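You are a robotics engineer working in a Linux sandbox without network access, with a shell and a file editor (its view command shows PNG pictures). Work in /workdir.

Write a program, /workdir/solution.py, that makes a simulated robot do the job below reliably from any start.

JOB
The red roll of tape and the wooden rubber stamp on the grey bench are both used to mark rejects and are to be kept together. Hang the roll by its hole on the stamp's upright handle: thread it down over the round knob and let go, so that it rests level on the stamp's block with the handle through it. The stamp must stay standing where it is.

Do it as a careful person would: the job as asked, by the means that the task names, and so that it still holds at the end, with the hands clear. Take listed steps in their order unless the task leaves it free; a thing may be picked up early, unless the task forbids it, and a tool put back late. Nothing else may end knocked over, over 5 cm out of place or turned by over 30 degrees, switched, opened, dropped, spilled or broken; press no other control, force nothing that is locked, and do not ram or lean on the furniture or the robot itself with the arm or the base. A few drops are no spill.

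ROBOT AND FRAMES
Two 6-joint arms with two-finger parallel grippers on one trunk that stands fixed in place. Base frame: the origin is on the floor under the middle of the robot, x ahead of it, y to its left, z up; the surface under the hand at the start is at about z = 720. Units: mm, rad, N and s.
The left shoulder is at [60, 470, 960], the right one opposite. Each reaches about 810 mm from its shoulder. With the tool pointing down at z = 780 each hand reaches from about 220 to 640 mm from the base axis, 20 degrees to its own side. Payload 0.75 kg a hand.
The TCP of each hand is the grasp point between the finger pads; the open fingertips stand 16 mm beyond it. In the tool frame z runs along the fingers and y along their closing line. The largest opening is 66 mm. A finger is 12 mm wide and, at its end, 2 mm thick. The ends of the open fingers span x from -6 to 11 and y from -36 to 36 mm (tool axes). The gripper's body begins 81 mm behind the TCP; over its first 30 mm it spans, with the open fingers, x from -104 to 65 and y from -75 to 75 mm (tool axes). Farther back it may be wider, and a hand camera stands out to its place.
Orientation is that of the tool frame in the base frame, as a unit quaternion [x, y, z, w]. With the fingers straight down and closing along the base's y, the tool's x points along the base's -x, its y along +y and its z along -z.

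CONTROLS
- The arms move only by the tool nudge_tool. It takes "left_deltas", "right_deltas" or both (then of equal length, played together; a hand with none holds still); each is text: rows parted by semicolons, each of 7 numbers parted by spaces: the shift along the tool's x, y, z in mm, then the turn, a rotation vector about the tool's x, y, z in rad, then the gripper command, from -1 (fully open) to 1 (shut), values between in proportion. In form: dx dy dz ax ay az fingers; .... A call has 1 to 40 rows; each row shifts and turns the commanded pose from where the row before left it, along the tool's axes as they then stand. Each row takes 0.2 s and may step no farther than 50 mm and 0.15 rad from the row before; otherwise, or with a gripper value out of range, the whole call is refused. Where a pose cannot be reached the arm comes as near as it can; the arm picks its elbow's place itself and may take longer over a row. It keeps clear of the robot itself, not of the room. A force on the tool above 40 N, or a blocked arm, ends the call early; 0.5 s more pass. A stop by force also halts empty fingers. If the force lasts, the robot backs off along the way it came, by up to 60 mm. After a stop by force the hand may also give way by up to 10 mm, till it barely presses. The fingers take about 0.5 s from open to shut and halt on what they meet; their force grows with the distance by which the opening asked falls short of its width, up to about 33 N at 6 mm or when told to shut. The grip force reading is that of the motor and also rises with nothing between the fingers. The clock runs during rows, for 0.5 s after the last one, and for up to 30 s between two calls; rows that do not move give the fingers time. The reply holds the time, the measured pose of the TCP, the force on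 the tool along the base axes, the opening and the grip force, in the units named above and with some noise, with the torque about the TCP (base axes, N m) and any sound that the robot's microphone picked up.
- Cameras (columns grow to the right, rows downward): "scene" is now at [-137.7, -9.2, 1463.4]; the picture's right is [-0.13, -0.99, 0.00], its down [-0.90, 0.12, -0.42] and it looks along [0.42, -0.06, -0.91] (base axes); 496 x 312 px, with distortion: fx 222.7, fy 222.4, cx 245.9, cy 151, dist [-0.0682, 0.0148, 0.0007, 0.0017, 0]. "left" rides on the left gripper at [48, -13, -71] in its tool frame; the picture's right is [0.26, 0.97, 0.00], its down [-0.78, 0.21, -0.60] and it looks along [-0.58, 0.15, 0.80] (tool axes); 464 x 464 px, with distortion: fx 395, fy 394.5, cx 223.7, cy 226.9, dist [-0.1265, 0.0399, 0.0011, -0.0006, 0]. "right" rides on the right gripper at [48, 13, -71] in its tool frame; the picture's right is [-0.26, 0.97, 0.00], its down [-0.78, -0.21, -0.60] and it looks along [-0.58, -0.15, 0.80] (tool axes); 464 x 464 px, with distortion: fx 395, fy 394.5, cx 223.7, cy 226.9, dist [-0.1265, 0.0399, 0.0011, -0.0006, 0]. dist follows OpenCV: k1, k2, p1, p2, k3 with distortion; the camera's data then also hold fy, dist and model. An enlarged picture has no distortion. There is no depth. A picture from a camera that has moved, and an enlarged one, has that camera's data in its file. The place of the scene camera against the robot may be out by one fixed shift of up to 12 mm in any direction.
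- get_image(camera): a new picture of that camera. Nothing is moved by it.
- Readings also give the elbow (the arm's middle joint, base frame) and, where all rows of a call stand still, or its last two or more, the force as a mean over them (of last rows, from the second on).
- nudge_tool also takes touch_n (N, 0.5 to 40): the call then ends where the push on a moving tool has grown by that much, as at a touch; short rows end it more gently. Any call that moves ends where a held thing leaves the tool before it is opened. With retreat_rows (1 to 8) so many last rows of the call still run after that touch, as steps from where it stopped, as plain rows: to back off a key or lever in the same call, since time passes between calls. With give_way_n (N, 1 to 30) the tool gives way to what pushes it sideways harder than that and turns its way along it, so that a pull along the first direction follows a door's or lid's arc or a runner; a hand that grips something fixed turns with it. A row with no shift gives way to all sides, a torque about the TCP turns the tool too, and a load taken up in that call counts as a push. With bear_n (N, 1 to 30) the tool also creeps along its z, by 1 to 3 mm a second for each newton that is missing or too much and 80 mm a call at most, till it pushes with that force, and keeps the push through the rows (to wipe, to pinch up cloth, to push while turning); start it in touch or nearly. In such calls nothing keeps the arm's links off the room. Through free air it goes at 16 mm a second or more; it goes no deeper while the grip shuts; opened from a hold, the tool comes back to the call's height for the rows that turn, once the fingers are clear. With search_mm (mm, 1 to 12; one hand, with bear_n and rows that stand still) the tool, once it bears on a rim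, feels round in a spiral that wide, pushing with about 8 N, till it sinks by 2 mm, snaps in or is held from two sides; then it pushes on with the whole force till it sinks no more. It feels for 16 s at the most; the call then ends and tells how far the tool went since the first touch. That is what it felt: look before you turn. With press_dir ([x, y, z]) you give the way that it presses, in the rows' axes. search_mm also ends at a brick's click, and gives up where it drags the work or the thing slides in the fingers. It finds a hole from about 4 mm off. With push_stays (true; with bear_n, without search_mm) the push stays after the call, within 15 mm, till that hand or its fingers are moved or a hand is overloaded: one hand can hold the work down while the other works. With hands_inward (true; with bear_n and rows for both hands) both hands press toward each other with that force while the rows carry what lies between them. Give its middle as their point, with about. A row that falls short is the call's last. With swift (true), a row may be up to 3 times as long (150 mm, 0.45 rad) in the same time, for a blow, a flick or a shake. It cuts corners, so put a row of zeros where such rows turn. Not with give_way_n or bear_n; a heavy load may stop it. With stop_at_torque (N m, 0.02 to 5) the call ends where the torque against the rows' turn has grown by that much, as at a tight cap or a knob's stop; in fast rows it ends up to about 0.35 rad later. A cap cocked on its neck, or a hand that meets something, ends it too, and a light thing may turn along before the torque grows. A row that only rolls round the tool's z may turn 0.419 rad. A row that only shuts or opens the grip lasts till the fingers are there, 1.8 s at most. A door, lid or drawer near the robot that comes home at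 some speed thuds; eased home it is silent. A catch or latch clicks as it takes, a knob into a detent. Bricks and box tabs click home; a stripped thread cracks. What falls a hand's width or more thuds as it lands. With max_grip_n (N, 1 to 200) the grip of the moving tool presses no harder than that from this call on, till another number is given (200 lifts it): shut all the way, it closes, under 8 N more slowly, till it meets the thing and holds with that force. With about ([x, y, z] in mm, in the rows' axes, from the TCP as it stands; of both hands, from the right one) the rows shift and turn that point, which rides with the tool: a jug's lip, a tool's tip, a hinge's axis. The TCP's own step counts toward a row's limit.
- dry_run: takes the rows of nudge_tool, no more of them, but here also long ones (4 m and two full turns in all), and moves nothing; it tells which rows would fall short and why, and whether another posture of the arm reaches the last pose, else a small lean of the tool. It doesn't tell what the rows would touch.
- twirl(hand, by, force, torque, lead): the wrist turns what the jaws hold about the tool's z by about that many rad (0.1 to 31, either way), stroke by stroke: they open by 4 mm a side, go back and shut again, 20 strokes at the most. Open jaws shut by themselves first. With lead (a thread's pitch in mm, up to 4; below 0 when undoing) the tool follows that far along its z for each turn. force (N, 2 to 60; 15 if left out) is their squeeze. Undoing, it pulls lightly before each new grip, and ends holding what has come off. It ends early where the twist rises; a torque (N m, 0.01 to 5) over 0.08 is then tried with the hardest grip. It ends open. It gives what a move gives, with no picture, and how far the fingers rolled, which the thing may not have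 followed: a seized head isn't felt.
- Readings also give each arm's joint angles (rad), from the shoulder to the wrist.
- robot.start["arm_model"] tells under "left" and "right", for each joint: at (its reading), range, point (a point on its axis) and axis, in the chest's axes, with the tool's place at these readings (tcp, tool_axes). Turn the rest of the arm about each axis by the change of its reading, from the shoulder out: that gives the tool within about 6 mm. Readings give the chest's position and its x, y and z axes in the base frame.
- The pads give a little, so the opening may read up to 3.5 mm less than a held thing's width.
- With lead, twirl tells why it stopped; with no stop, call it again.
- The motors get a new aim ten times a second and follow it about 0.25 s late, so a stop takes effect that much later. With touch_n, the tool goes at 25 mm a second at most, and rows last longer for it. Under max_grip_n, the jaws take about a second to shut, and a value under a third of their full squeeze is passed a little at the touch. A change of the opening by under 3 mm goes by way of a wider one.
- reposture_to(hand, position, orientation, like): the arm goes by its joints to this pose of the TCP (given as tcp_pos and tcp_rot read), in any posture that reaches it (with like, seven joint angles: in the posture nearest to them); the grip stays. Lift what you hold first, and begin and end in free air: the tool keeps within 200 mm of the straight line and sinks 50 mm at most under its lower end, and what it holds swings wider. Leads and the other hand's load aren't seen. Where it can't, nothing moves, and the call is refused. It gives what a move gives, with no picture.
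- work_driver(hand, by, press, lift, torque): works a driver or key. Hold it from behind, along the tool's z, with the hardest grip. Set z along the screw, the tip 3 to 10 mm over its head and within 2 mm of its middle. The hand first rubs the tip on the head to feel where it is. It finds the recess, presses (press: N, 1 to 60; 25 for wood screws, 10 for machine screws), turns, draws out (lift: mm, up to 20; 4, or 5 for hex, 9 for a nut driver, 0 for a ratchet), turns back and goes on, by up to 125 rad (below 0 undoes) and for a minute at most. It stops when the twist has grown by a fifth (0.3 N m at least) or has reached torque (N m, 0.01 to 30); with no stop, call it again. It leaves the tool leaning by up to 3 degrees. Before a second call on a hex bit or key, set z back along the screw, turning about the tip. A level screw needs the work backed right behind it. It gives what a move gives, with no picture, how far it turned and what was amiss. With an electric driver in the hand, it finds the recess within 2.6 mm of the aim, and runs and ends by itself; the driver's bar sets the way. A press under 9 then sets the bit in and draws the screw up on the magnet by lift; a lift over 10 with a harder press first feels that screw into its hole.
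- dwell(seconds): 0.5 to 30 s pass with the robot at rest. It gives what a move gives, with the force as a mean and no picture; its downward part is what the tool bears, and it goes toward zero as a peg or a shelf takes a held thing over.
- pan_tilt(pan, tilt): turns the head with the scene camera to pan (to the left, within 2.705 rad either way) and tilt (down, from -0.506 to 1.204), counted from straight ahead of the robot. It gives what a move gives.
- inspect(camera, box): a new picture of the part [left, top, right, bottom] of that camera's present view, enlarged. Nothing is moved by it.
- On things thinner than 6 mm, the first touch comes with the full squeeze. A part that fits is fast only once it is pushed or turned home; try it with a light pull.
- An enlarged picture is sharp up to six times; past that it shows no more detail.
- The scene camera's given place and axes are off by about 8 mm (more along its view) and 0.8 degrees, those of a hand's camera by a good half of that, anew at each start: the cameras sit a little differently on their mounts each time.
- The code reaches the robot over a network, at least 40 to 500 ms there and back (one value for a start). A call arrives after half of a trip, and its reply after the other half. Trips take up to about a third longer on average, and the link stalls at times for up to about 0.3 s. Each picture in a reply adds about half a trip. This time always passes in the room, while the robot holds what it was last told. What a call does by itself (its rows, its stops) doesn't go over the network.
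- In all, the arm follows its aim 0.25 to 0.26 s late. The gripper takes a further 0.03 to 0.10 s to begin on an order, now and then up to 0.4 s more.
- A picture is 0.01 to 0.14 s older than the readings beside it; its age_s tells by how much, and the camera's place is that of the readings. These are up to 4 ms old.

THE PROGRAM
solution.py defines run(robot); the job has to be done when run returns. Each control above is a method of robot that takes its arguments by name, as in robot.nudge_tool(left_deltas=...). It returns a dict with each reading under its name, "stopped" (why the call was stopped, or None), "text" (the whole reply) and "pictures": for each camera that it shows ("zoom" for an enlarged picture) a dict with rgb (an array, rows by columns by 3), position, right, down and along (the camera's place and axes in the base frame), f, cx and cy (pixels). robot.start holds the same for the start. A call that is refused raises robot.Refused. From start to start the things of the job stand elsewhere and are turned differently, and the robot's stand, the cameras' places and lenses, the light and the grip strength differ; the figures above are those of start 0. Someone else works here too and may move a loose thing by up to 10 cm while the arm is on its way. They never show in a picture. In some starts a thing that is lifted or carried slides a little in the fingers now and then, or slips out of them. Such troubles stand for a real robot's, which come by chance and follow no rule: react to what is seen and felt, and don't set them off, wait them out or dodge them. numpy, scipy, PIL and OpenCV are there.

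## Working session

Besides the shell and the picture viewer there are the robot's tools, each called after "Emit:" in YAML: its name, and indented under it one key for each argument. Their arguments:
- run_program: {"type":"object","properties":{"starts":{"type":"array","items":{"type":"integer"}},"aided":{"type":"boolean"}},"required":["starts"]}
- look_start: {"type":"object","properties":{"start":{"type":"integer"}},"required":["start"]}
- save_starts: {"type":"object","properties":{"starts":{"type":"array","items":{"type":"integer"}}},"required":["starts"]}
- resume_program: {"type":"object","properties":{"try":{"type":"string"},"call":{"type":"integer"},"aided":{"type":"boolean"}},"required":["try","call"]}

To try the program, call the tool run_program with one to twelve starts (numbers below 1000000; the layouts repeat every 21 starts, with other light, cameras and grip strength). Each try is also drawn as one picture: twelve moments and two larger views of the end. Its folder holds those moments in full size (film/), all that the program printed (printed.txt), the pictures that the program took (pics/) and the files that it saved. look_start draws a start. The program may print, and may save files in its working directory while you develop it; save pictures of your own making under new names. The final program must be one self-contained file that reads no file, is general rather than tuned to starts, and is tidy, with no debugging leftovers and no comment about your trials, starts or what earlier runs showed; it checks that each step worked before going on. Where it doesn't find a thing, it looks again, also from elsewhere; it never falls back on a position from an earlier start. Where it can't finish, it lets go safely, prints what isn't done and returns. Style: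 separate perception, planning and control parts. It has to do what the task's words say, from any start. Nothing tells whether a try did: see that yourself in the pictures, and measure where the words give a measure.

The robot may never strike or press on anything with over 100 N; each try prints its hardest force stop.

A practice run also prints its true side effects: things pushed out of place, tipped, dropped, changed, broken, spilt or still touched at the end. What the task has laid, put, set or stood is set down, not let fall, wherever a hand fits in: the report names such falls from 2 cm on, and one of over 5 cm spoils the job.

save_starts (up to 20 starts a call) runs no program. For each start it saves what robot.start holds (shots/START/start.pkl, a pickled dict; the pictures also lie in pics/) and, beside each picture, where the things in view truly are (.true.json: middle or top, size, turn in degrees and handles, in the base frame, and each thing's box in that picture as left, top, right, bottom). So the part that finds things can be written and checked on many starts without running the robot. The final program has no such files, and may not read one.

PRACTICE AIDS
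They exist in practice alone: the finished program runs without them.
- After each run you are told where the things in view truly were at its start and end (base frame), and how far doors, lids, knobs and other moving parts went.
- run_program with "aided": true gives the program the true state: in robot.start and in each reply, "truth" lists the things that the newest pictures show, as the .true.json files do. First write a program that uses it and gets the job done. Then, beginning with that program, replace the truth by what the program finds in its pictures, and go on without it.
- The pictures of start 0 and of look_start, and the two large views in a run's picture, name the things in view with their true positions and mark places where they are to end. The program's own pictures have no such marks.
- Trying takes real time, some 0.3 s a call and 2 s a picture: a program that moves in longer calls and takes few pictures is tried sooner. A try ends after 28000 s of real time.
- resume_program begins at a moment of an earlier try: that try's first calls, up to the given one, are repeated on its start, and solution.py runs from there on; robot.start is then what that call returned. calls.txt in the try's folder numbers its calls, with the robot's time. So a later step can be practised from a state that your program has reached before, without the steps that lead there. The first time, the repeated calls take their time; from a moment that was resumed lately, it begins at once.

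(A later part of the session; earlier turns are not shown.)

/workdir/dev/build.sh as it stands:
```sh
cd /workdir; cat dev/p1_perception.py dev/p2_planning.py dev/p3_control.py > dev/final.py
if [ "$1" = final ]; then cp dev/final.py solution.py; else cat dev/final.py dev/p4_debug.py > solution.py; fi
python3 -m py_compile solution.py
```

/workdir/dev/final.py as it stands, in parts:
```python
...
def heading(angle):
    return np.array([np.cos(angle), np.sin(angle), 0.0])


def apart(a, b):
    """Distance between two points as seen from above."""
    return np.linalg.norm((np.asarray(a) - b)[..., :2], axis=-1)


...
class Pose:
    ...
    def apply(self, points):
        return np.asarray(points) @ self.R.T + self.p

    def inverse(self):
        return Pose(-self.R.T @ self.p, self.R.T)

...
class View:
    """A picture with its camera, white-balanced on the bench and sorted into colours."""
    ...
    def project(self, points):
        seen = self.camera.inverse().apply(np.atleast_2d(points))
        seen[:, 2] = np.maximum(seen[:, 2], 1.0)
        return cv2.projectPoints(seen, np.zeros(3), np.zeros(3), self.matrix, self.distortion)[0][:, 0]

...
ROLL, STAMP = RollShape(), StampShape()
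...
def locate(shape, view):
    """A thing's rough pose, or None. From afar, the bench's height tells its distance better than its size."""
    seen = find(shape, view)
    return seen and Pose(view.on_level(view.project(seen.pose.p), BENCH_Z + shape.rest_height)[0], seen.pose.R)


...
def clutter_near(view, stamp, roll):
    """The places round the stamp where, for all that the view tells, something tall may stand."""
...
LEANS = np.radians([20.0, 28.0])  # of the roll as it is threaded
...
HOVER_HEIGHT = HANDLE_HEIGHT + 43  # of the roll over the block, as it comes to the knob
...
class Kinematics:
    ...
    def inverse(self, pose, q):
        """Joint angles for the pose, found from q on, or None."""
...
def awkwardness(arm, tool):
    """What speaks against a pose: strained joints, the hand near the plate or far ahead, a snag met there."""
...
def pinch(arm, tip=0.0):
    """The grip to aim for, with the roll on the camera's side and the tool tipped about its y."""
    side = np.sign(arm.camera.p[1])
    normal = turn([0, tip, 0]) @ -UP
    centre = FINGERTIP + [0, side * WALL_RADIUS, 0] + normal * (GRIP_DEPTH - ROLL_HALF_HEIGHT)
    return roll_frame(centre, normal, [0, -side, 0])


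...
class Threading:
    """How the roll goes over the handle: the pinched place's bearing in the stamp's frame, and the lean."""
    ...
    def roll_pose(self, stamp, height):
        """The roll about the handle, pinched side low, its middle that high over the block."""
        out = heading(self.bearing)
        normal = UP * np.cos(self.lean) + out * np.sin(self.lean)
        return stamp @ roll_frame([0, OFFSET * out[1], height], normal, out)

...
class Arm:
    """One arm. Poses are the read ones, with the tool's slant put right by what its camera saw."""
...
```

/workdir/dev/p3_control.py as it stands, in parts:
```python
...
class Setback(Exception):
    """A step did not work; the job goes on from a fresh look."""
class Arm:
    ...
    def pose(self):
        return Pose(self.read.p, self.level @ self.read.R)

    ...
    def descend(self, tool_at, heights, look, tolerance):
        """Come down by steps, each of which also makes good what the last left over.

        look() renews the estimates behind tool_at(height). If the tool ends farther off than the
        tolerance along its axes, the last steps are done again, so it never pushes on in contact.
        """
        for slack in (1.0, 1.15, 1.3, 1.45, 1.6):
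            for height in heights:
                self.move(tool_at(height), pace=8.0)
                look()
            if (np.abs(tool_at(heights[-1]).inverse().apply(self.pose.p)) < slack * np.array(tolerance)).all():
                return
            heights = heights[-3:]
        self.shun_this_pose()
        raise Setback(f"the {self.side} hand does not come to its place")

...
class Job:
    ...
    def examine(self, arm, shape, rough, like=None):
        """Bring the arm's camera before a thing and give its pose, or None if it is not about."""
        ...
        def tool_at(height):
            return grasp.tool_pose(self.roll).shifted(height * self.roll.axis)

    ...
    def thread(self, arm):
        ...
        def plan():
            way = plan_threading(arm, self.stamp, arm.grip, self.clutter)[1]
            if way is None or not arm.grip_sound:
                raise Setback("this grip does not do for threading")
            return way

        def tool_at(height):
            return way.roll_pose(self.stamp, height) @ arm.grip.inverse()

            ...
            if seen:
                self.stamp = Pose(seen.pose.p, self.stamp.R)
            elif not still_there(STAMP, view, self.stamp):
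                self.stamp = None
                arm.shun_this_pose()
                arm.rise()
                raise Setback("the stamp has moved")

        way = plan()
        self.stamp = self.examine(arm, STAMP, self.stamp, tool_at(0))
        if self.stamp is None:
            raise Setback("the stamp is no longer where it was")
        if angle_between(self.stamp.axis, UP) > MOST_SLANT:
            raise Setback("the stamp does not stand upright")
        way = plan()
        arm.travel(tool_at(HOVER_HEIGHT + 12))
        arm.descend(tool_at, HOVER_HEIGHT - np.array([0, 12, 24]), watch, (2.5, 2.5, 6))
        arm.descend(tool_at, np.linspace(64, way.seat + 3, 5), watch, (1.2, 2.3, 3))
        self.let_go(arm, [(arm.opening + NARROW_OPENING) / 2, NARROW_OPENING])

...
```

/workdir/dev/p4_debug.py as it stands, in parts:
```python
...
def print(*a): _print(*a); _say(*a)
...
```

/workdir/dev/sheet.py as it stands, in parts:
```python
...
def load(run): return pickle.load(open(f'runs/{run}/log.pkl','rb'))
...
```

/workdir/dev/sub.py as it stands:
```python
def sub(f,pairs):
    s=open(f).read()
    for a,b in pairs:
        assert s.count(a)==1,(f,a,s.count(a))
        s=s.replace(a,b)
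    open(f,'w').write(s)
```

Emit:
resume_program:
  try: "044_start134"
  call: 57
  aided: true

```text
start 134: the program crashed; ended at 101 s after 0 calls; force stops 0; side effects: none; picture: runs/046_start134/film.png
truly, at the start (base frame, mm): roll of marking tape middle [248.0, -205.0, 729.0], turned -162.0 degrees; rubber stamp middle [333.0, 123.0, 759.0], turned 61.0 degrees; lid middle [543.0, 210.0, 930.0], turned -70.0 degrees; small white cup middle [443.0, 50.0, 759.0], turned -90.0 degrees; water bottle middle [543.0, 210.0, 826.0], turned -70.0 degrees; battery pack middle [483.0, -50.0, 731.0], turned -80.0 degrees; test button middle [492.0, -340.0, 772.0], slid to -0.0 (shut 0.0, open 4.0); circuit board middle [443.0, -170.0, 729.0], turned -86.0 degrees; flash button middle [492.0, -390.0, 772.0], slid to -0.0 (shut 0.0, open 4.0); battery pack middle [613.0, 15.0, 731.0], turned -95.0 degrees; hex key middle [518.0, -210.0, 722.0], turned -85.0 degrees; aluminium plate middle [433.0, 320.0, 721.0], turned -96.0 degrees; aluminium plate middle [533.0, 340.0, 721.0], turned -82.0 degrees; tester lid middle [628.0, -420.0, 800.0], turned to -0.0 degrees (shut 0.0, open 100.0); circuit board middle [683.0, 100.0, 729.0], turned 3.0 degrees; tester lid clamp middle [571.0, -518.0, 817.0], turned to 90.0 degrees (shut 0.0, open 90.0)
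truly, at the end (base frame, mm): roll of marking tape middle [224.0, 4.0, 729.0], turned -138.0 degrees; rubber stamp middle [333.0, 123.0, 759.0], turned 61.0 degrees; lid middle [543.0, 210.0, 930.0], turned -70.0 degrees; flash button middle [492.0, -390.0, 772.0], slid to -0.0 (shut 0.0, open 4.0); test button middle [492.0, -340.0, 772.0], slid to -0.0 (shut 0.0, open 4.0); aluminium plate middle [433.0, 320.0, 721.0], turned -96.0 degrees; inspect button middle [550.0, 470.0, 787.0], slid to -0.0 (shut 0.0, open 4.0); water bottle middle [543.0, 210.0, 826.0], turned -70.0 degrees; tester lid clamp middle [571.0, -518.0, 817.0], turned to 90.0 degrees (shut 0.0, open 90.0); aluminium plate middle [533.0, 340.0, 721.0], turned -82.0 degrees; engrave button middle [550.0, 550.0, 787.0], slid to -0.0 (shut 0.0, open 4.0); circuit board middle [443.0, -170.0, 729.0], turned -86.0 degrees; tester lid middle [628.0, -420.0, 800.0], turned to -0.0 degrees (shut 0.0, open 100.0); hex key middle [518.0, -210.0, 722.0], turned -85.0 degrees; reset button middle [630.0, 445.0, 787.0], slid to -0.0 (shut 0.0, open 4.0); sprung pin bed middle [630.0, -420.0, 768.0], slid to -0.0 (shut 0.0, open 1.0)
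truly, parts that move: test button slides from 0 (shut) to 4 (open) mm: -0 at the start, -0 to -0 on the way, -0 at the end; flash button slides from 0 (shut) to 4 (open) mm: -0 at the start, -0 to -0 on the way, -0 at the end; tester lid turns from 0 (shut) to 100 (open) degrees: -0 at the start, -0 to -0 on the way, -0 at the end; tester lid clamp turns from 0 (shut) to 90 (open) degrees: 90 at the start, 90 to 90 on the way, 90 at the end; inspect button slides from 0 (shut) to 4 (open) mm: -0 at the start, -0 to -0 on the way, -0 at the end; kitchen scale tare button slides from 0 (shut) to 2 (open) mm: -0 at the start, -0 to -0 on the way, -0 at the end; sprung pin bed slides from 0 (shut) to 1 (open) mm: -0 at the start, -0 to -0 on the way, -0 at the end; engrave button slides from 0 (shut) to 4 (open) mm: -0 at the start, -0 to -0 on the way, -0 at the end
start keys ['stopped', 'text', 'clock', 'left_tcp_pos', 'left_tcp_rot', 'left_contact_force', 'left_mean force', 'left_ft_torque', 'left_grip_width', 'left_finger_force', 'left_joint angles', 'left_elbow', 'right_tcp_pos', 'right_tcp_rot', 'right_contact_force', 'right_mean force', 'right_ft_torque', 'right_grip_width', 'right_finger_force', 'right_joint angles', 'right_elbow', "left joints allow a turn about the tool's z of", 'chest position', 'chest axes', 'head pan, tilt', 'truth', 'pictures', 'arm_model'] []
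Traceback (most recent call last):
  File "solution.py", line 1267, in run
    old=_pk.load(open('/workdir/runs/044_start134/log.pkl','rb'))[0][2]
                 ~~~~^^^^^^^^^^^^^^^^^^^^^^^^^^^^^^^^^^^^^^^^^^^
FileNotFoundError: [Errno 2] No such file or directory: '/workdir/runs/044_start134/log.pkl'
```

```bash
cd /workdir; cat > dev/x_resume.py <<'E'

_run2=run
def run(robot):
    for k in ('left','right'):
        if k not in robot.start['pictures']:
            robot.start['pictures'][k]=robot.get_image(camera=k)['pictures'][k]
    _run2(robot)
E
sh dev/build.sh; cat dev/x_resume.py >> solution.py; python3 -m py_compile solution.py
```

```text
(no output)
```

Emit:
resume_program:
  try: "044_start134"
  call: 57
  aided: true

```text
start 134: the program ran to its end; ended at 264 s after 105 calls; force stops 0; side effects: none; picture: runs/047_start134/film.png
truly, at the start (base frame, mm): roll of marking tape middle [248.0, -205.0, 729.0], turned -162.0 degrees; rubber stamp middle [333.0, 123.0, 759.0], turned 61.0 degrees; lid middle [543.0, 210.0, 930.0], turned -70.0 degrees; small white cup middle [443.0, 50.0, 759.0], turned -90.0 degrees; water bottle middle [543.0, 210.0, 826.0], turned -70.0 degrees; battery pack middle [483.0, -50.0, 731.0], turned -80.0 degrees; test button middle [492.0, -340.0, 772.0], slid to -0.0 (shut 0.0, open 4.0); circuit board middle [443.0, -170.0, 729.0], turned -86.0 degrees; flash button middle [492.0, -390.0, 772.0], slid to -0.0 (shut 0.0, open 4.0); battery pack middle [613.0, 15.0, 731.0], turned -95.0 degrees; hex key middle [518.0, -210.0, 722.0], turned -85.0 degrees; aluminium plate middle [433.0, 320.0, 721.0], turned -96.0 degrees; aluminium plate middle [533.0, 340.0, 721.0], turned -82.0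 degrees; tester lid middle [628.0, -420.0, 800.0], turned to -0.0 degrees (shut 0.0, open 100.0); circuit board middle [683.0, 100.0, 729.0], turned 3.0 degrees; tester lid clamp middle [571.0, -518.0, 817.0], turned to 90.0 degrees (shut 0.0, open 90.0)
truly, at the end (base frame, mm): roll of marking tape middle [334.0, 123.0, 746.0], turned -71.0 degrees; rubber stamp middle [334.0, 122.0, 759.0], turned 60.0 degrees; lid middle [543.0, 210.0, 930.0], turned -70.0 degrees; flash button middle [492.0, -390.0, 772.0], slid to -0.0 (shut 0.0, open 4.0); test button middle [492.0, -340.0, 772.0], slid to -0.0 (shut 0.0, open 4.0); aluminium plate middle [433.0, 320.0, 721.0], turned -96.0 degrees; inspect button middle [550.0, 470.0, 787.0], slid to -0.0 (shut 0.0, open 4.0); water bottle middle [543.0, 210.0, 826.0], turned -70.0 degrees; tester lid clamp middle [571.0, -518.0, 817.0], turned to 90.0 degrees (shut 0.0, open 90.0); aluminium plate middle [533.0, 340.0, 721.0], turned -82.0 degrees; engrave button middle [550.0, 550.0, 787.0], slid to -0.0 (shut 0.0, open 4.0); circuit board middle [443.0, -170.0, 729.0], turned -86.0 degrees; tester lid middle [628.0, -420.0, 800.0], turned to -0.0 degrees (shut 0.0, open 100.0); hex key middle [518.0, -210.0, 722.0], turned -85.0 degrees; reset button middle [630.0, 445.0, 787.0], slid to -0.0 (shut 0.0, open 4.0); sprung pin bed middle [630.0, -420.0, 768.0], slid to -0.0 (shut 0.0, open 1.0)
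truly, parts that move: test button slides from 0 (shut) to 4 (open) mm: -0 at the start, -0 to -0 on the way, -0 at the end; flash button slides from 0 (shut) to 4 (open) mm: -0 at the start, -0 to -0 on the way, -0 at the end; tester lid turns from 0 (shut) to 100 (open) degrees: -0 at the start, -0 to -0 on the way, -0 at the end; tester lid clamp turns from 0 (shut) to 90 (open) degrees: 90 at the start, 90 to 90 on the way, 90 at the end; reset button slides from 0 (shut) to 4 (open) mm: -0 at the start, -0 to -0 on the way, -0 at the end; sprung pin bed slides from 0 (shut) to 1 (open) mm: -0 at the start, -0 to -0 on the way, -0 at the end; kitchen scale tare button slides from 0 (shut) to 2 (open) mm: -0 at the start, -0 to -0 on the way, -0 at the end; inspect button slides from 0 (shut) to 4 (open) mm: -0 at the start, -0 to -0 on the way, -0 at the end
Setback: the left hand does not come to its place.
Done: the roll rests level on the stamp's block, with the handle through it.
```

```bash
cd /workdir; grep -v "track\|grip " runs/047_start134/dbg.txt | cut -c1-190 | sed -n 1,75p
```

```text
[0 0s] fingers [ 4.5  2.6 -5.4]
[0 0s] fingers [-3.1  1.4  0.6]
[3 104s] find roll [219.7  -6.7 736.6] ax[2.1 0.2] m1.00 o0.96 s0.48 sd7.2/3.6
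[3 104s] find stamp [353.5 115.1 711.6] ax[-0.4 -0.3] m0.98 o0.87 s0.94 sd5.3/0.7
[4 113s] move left [238.1  32.2 850. ] err [3.  2.  0.9] b [ -4   6  -8  30   6 -20] T 
[5 113s] find roll [222.   -7.3 728.3] ax[-1.5  0.9] m0.95 o0.97 s0.99 sd0.3/0.5
[7 119s] move left [240.6  21.8 860. ] err [-0.5 -1.5  0.3] b [-4  1  2 24  0 -3] T 
[8 121s] move left [240.6  21.8 807.9] err [0.3 1.  0.6] b [ -4   2   2  25  -5 -11] T [([224.0, 4.0, 729.0], 0), ([333.0, 123.0, 759.0], 0)]
[10 124s] move left [242.9  24.6 781.2] err [ 0.9  0.4 -0.8] b [ -2  -4   9  25 -13 -16] T [([224.0, 4.0, 729.0], 0), ([333.0, 123.0, 759.0], 0)]
[12 126s] move left [242.8  24.9 762.1] err [1.6 0.2 2.1] b [  1   2   6  27 -12 -17] T [([224.0, 4.0, 729.0], 0), ([333.0, 123.0, 759.0], 0)]
[14 128s] move left [243.2  25.3 748.3] err [ 0.6  1.3 -1.6] b [  1   5   6  31   1 -20] T [([224.0, 4.0, 729.0], 0), ([333.0, 123.0, 759.0], 0)]
[16 130s] move left [243.1  25.5 736. ] err [-2.   3.2 -1.2] b [  2   4   0  27  -6 -11] T [([224.0, 4.0, 729.0], 0), ([333.0, 123.0, 759.0], 0)]
[19 135s] move left [241.2  28.2 754.7] err [-0.5  0.7 -4.8] b [  2  -7   3  29  -4 -12] T [([224.0, 7.0, 744.0], 1), ([333.0, 123.0, 759.0], 0)]
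[21 139s] move left [241.1  28.5 860. ] err [-2.8 -2.5  2.7] b [-2 -1  3 25  0 -8] T 
[22 142s] move left [361.  115.3 867.1] err [-0.5 -1.5  5.4] b [ -6   8  10  33 -13 -20] T 
[23 142s] find stamp [332.6 121.4 736.2] ax[-0.5 -0.1] m1.00 o0.98 s0.98 sd0.4/0.2
[24 152s] move left [359.7  97.6 849.2] err [-1.9 -0.4 -3. ] b [-1  6  4 14 -7 -8] T 
[25 153s] move left [359.7  97.6 837.2] err [-0.4  1.4 -1.4] b [  2  -1  10   9 -18   0] T 
[27 156s] move left [359.2  92.3 824.9] err [ 1.2 -0.9  1.2] b [  2   2   9  13 -12  -1] T 
[29 158s] move left [358.9  92.1 811.8] err [ 0.5  0.4 -0.4] b [  2  -2  16  17 -18  -2] T [([335.0, 120.0, 818.0], 20), ([333.0, 123.0, 759.0], 0)]
[31 161s] move left [358.2  92.5 794.2] err [-0.1  1.  -2.9] b [ 2 -3  7 19 -8  0] T [([334.0, 121.0, 798.0], 20), ([333.0, 123.0, 759.0], 0)]
[33 163s] move left [357.6  92.6 781.3] err [-0.5  1.4  2.6] b [  2   4   1  20 -13  -5] T [([333.0, 121.0, 791.0], 20), ([333.0, 123.0, 759.0], 0)]
[35 166s] move left [357.8  92.7 769.4] err [-0.1 -0.3 -1. ] b [ 3  3  0 17 -8 -2] T [([334.0, 119.0, 775.0], 20), ([333.0, 123.0, 759.0], 0)]
[36 166s] still True 0.95
[37 168s] move left [357.8  92.7 757.6] err [-1.6  0.9 -0.7] b [  2   1  -1  18 -13  -5] T [([332.0, 121.0, 764.0], 20), ([333.0, 123.0, 759.0], 0)]
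[38 168s] still True 0.96
[39 171s] move left [357.8  92.7 745.8] err [ 0.5 -5.6  7.6] b [ -3  14   6  17 -15  -1] T [([334.0, 115.0, 759.0], 19), ([333.0, 123.0, 759.0], 0)]
[40 171s] still True 0.96
[41 173s] move left [357.8  92.7 769.4] err [ -0.7   2.  -10.1] b [ 0 -8 10 15 -9  0] T [([333.0, 122.0, 766.0], 21), ([333.0, 123.0, 759.0], 0)]
[42 173s] still True 0.95
[43 175s] move left [357.9  92.7 757.6] err [1.  1.6 2.1] b [ 0  3 -2 14 -3  0] T [([335.0, 121.0, 766.0], 20), ([333.0, 123.0, 759.0], 0)]
[44 175s] still True 0.96
[45 178s] move left [357.9  92.7 745.8] err [ 4.1 -4.   7.9] b [-1 16  7 15 -2  0] T [([338.0, 116.0, 759.0], 19), ([333.0, 123.0, 759.0], 0)]
[46 178s] still True 0.96
[47 180s] move left [357.9  92.7 769.4] err [-0.8  5.5 -9.4] b [-1 -4  7 17 -6 -7] T [([333.0, 125.0, 767.0], 21), ([333.0, 123.0, 759.0], 0)]
[48 180s] still True 0.94
[49 182s] move left [357.9  92.7 757.6] err [0.5 3.  2.2] b [  4  -1   5  16 -18  -9] T [([334.0, 123.0, 766.0], 20), ([333.0, 123.0, 759.0], 0)]
[50 182s] still True 0.96
[51 185s] move left [357.9  92.7 745.8] err [ 0.  -3.2  7.2] b [  2  18   5  13 -13  -3] T [([334.0, 117.0, 759.0], 19), ([333.0, 123.0, 759.0], 0)]
[52 185s] still True 0.96
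[53 187s] move left [357.9  92.7 769.4] err [ -1.3   1.8 -10.3] b [  3  -5  11  15 -10  -3] T [([332.0, 122.0, 766.0], 21), ([333.0, 123.0, 759.0], 0)]
[54 187s] still True 0.96
[55 190s] move left [357.9  92.7 757.6] err [-0.7  0.8  0.8] b [  3  -1   5  16 -10  -2] T [([333.0, 121.0, 765.0], 20), ([333.0, 123.0, 759.0], 0)]
[56 190s] still True 0.96
[57 192s] move left [357.9  92.7 745.8] err [ 0.4 -2.9  7.7] b [  1  15   4  15 -13   1] T [([334.0, 117.0, 760.0], 19), ([333.0, 123.0, 759.0], 0)]
[58 192s] still True 0.96
[59 195s] move left [357.9  92.7 769.4] err [-1.7  1.3 -9.1] b [-1 -1  0 21 -2 -6] T [([332.0, 121.0, 767.0], 20), ([333.0, 123.0, 759.0], 0)]
[60 195s] still True 0.95
[61 197s] move left [357.9  92.7 757.6] err [-0.3  1.1  4. ] b [ 1 -1 -5 17 -9 -4] T [([334.0, 121.0, 768.0], 20), ([333.0, 123.0, 759.0], 0)]
[62 197s] still True 0.95
[63 199s] move left [357.9  92.7 745.8] err [ 2.2 -2.   8.2] b [  1  16  -6  15 -11  -4] T [([336.0, 118.0, 760.0], 19), ([333.0, 123.0, 759.0], 0)]
[64 199s] still True 0.96
[64 199s] Setback: the left hand does not come to its place.
[66 204s] move left [359.5  89.3 860. ] err [ 1.6 -0.5 -6.5] b [ -1   3  -3  17   0 -11] T 
[67 206s] move left [304.5 117.  862.2] err [-0.9 -1.4  2. ] b [ -5  -1  10  18 -16 -16] T 
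[68 206s] find stamp [326.9 113.7 732. ] ax[0.7 0.9] m0.99 o0.98 s0.98 sd0.4/0.2
[70 218s] move left [307.4 145.9 845.2] err [3.8 2.2 4.9] b [ -2  15   5  44  -5 -31] T 
[71 219s] move left [307.4 145.9 833.2] err [-0.4  1.8 -0.6] b [  0  18  -2  38  -2 -33] T 
[73 222s] move left [314.4 154.  822.2] err [-1.1 -0.2 -0.8] b [  2  15  -2  24  -8 -14] T 
[75 224s] move left [313.7 154.3 811.3] err [ 1.3 -0.6  1.1] b [  2  15   4  42 -12 -33] T [([333.0, 124.0, 816.0], 21), ([333.0, 123.0, 759.0], 0)]
[77 227s] move left [313.3 154.4 795.6] err [ 1.1 -0.4  1.2] b [  2  18   7  45  -9 -45] T [([333.0, 124.0, 800.0], 21), ([333.0, 123.0, 759.0], 0)]
[78 227s] still True 0.9
[79 229s] move left [313.3 154.4 784.5] err [-0.7  1.8 -1. ] b [  2  19   1  45  -4 -45] T [([331.0, 126.0, 787.0], 21), ([333.0, 123.0, 759.0], 0)]
[80 229s] still True 0.92
[81 232s] move left [313.3 154.4 773.3] err [ 0.6 -0.1 -0.8] b [  2  17  -1  22   2 -25] T [([332.0, 123.0, 777.0], 21), ([333.0, 123.0, 759.0], 0)]
[82 232s] still True 0.94
[83 234s] move left [313.3 154.4 762.2] err [ 0.  -1.2  0.7] b [  2  17   3  25  -3 -21] T [([331.0, 121.0, 768.0], 21), ([333.0, 123.0, 759.0], 0)]
[84 234s] still True 0.92
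[85 236s] move left [313.3 154.4 751.1] err [ 2.7 -0.4  1.7] b [  2  21   3  28   6 -31] T [([335.0, 122.0, 758.0], 22), ([333.0, 123.0, 759.0], 0)]
[86 236s] still True 0.93
[87 239s] move left [313.3 154.4 773.3] err [-1.5  1.1 -2.2] b [  3  16  -1  12   6 -11] T [([330.0, 124.0, 775.0], 21), ([333.0, 123.0, 759.0], 0)]
[88 239s] still True 0.95
[89 241s] move left [313.3 154.4 762.2] err [-0.9 -1.2 -0.6] b [  2  12   5  28  -3 -30] T [([330.0, 121.0, 766.0], 21), ([333.0, 123.0, 759.0], 0)]
[90 241s] still True 0.93
[91 244s] move left [313.3 154.4 751.1] err [ 0.2 -0.9  1.3] b [  2  15   6  25  -4 -25] T [([332.0, 121.0, 758.0], 22), ([333.0, 123.0, 759.0], 0)]
```

View /workdir/runs/047_start134/film.png

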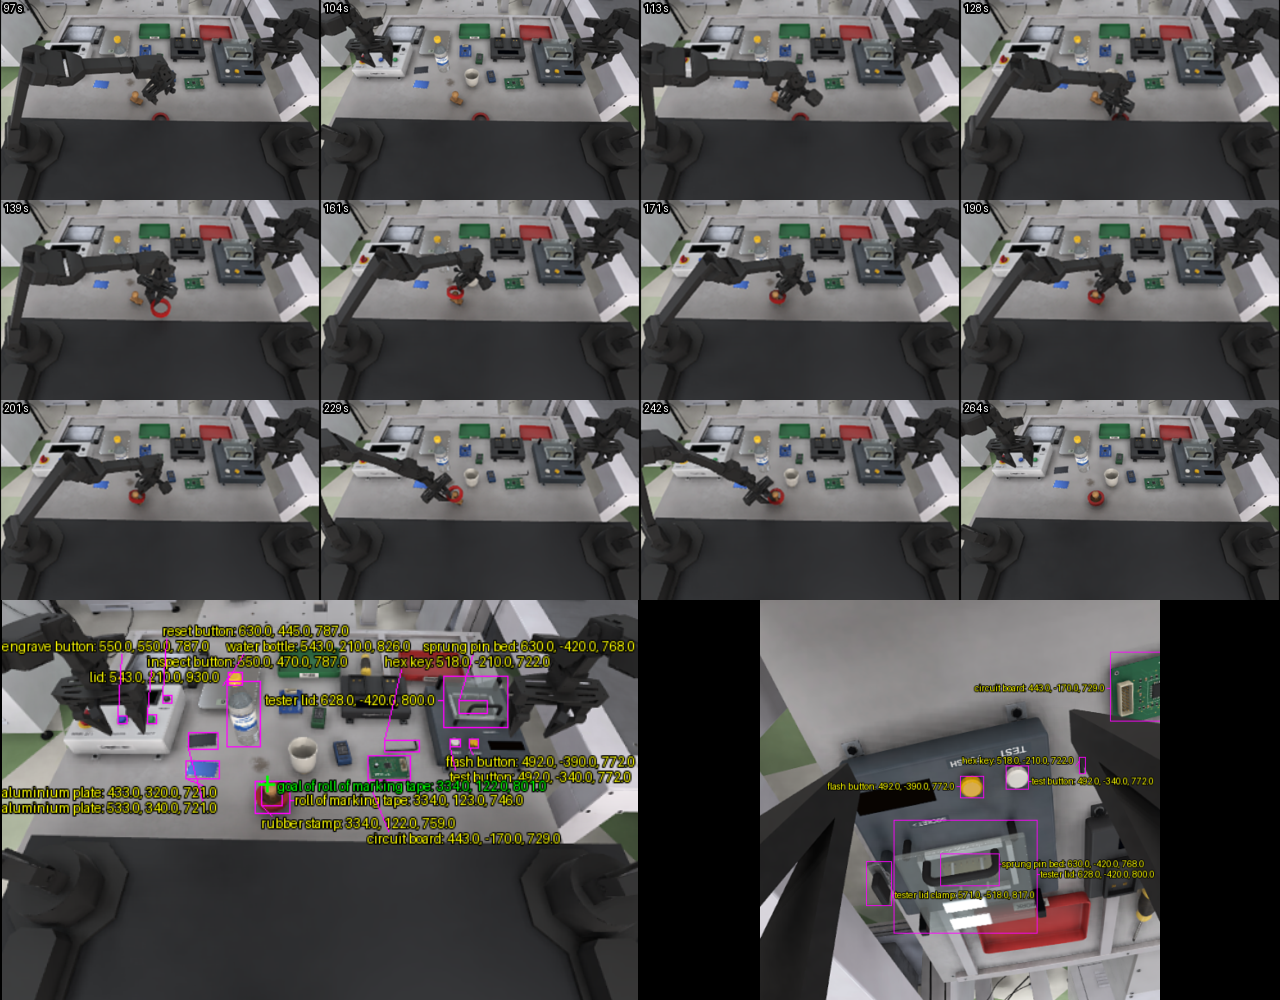

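```bash
cd /workdir; cat > dev/why.py <<'E'
import sys,pickle,numpy as np
sys.path.insert(0,'dev')
import final as F
from final import *
np.set_printoptions(precision=1,suppress=True,linewidth=200)
L=pickle.load(open('runs/047_start134/log.pkl','rb'))
class R: pass
r=R(); r.start=L[0][2]
arms=[Arm(r,'left'),Arm(r,'right')]
pic=[x[2]['pictures']['zoom'] for x in L if x[0]=='inspect'][0]
v=View(pic); roll=locate(ROLL,v); st=locate(STAMP,v)
cl=clutter_near(v,st,roll)
print(st.p,len(cl)); print(cl[:,:2][apart(cl,[430,50,0])<90])
from PIL import Image,ImageDraw
im=Image.fromarray(np.asarray(pic['rgb']).astype(np.uint8)); d=ImageDraw.Draw(im)
for p in v.project(cl): d.ellipse([p[0]-2,p[1]-2,p[0]+2,p[1]+2],fill='yellow')
im.save('pics/t.png')
for name,stamp in (('scene',st),('hand',Pose(np.array([332.6,121.4,736.2]),st.R))):
  arm=arms[0]; grip=pinch(arm)
  print(name,stamp.p)
  for b in np.arange(24)*np.pi/12:
    way=Threading(b,LEANS[0])
    s=max(awkwardness(arm,way.roll_pose(stamp,h)@grip.inverse()) for h in (9,HOVER_HEIGHT))
    n=(apart(cl,stamp.apply(85*heading(b)))<40).sum()
    if abs(np.cos(b))<0.6: print(round(np.degrees(b)), stamp.R@heading(b), round(s,2), n, round(4*abs(np.cos(b)),2))
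E
python3 dev/why.py
```

```text
[337.5 111.3 737. ] 113
[[412.5   6.3]
 [412.5  21.3]
 [412.5  36.3]
 [412.5  51.3]
 [427.5   6.3]
 [427.5  21.3]
 [427.5  36.3]
 [427.5  51.3]
 [427.5  66.3]
 [442.5   6.3]
 [442.5  21.3]
 [442.5  36.3]
 [442.5  51.3]
 [442.5  66.3]
 [457.5   6.3]
 [457.5  21.3]
 [457.5  36.3]
 [457.5  51.3]
 [457.5  66.3]
 [472.5   6.3]
 [472.5  21.3]
 [472.5  36.3]
 [472.5  51.3]
 [472.5  66.3]
 [487.5   6.3]
 [487.5  21.3]
 [487.5  36.3]
 [487.5  51.3]
 [487.5  66.3]
 [502.5  21.3]
 [502.5  36.3]
 [502.5  51.3]
 [502.5  66.3]]
scene [337.5 111.3 737. ]
60 [-0.5  0.9  0. ] inf 0 2.0
75 [-0.7  0.7 -0. ] inf 0 1.04
90 [-0.9  0.5 -0. ] 1.86 0 0.0
105 [-1.   0.3 -0. ] inf 2 1.04
120 [-1.  0. -0.] inf 3 2.0
240 [ 0.5 -0.9 -0. ] 0.45 3 2.0
255 [ 0.7 -0.7  0. ] 0.49 6 1.04
270 [ 0.9 -0.5  0. ] 0.54 7 0.0
285 [ 1.  -0.3  0. ] 0.58 4 1.04
300 [ 1. -0.  0.] 0.59 1 2.0
hand [332.6 121.4 736.2]
60 [-0.5  0.9  0. ] inf 0 2.0
75 [-0.7  0.7 -0. ] inf 0 1.04
90 [-0.9  0.5 -0. ] 2.03 0 0.0
105 [-1.   0.3 -0. ] inf 3 1.04
120 [-1.  0. -0.] inf 4 2.0
240 [ 0.5 -0.9 -0. ] 0.45 2 2.0
255 [ 0.7 -0.7  0. ] 0.49 4 1.04
270 [ 0.9 -0.5  0. ] 0.54 4 0.0
285 [ 1.  -0.3  0. ] 0.58 1 1.04
300 [ 1. -0.  0.] 0.59 2 2.0
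```

View /workdir/pics/t.png

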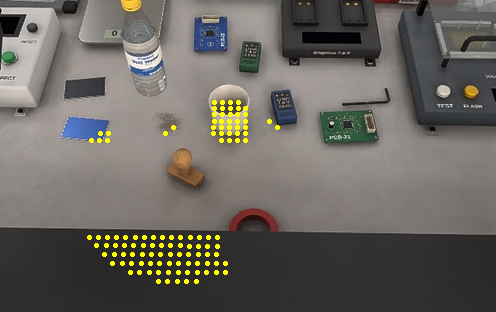

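```bash
cd /workdir; PYTHONPATH=dev python3 - <<'E'
from sub import sub
sub('dev/p3_control.py',[
("""            if (np.abs(tool_at(heights[-1]).inverse().apply(self.pose.p)) < slack * np.array(tolerance)).all():
                return
            heights = heights[-3:]
""","""            miss = tool_at(heights[-1]).inverse().apply(self.pose.p) / tolerance
            if np.abs(miss).max() < slack:
                return
            if slack > 1 and miss[2] < -2:  # held up by something under the hand
                break
            heights = heights[-3:]
"""),
("""        way = plan()
        self.stamp = self.examine(arm, STAMP, self.stamp, tool_at(0))
        if self.stamp is None:
            raise Setback("the stamp is no longer where it was")
""","""        way, rough = plan(), self.stamp
        self.stamp = self.examine(arm, STAMP, rough, tool_at(0))
        if self.stamp is None:
            raise Setback("the stamp is no longer where it was")
        if apart(self.stamp.p, rough.p) < 30:  # the cameras' disagreement, which holds for the clutter too
            self.clutter = self.clutter + self.stamp.p - rough.p
"""),
])
E
sh dev/build.sh final; awk 'length>120' solution.py; python3 -m pyflakes solution.py 2>&1 | head; wc -l solution.py
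```

```text
python3.13: No module named pyflakes
1210 solution.py
```

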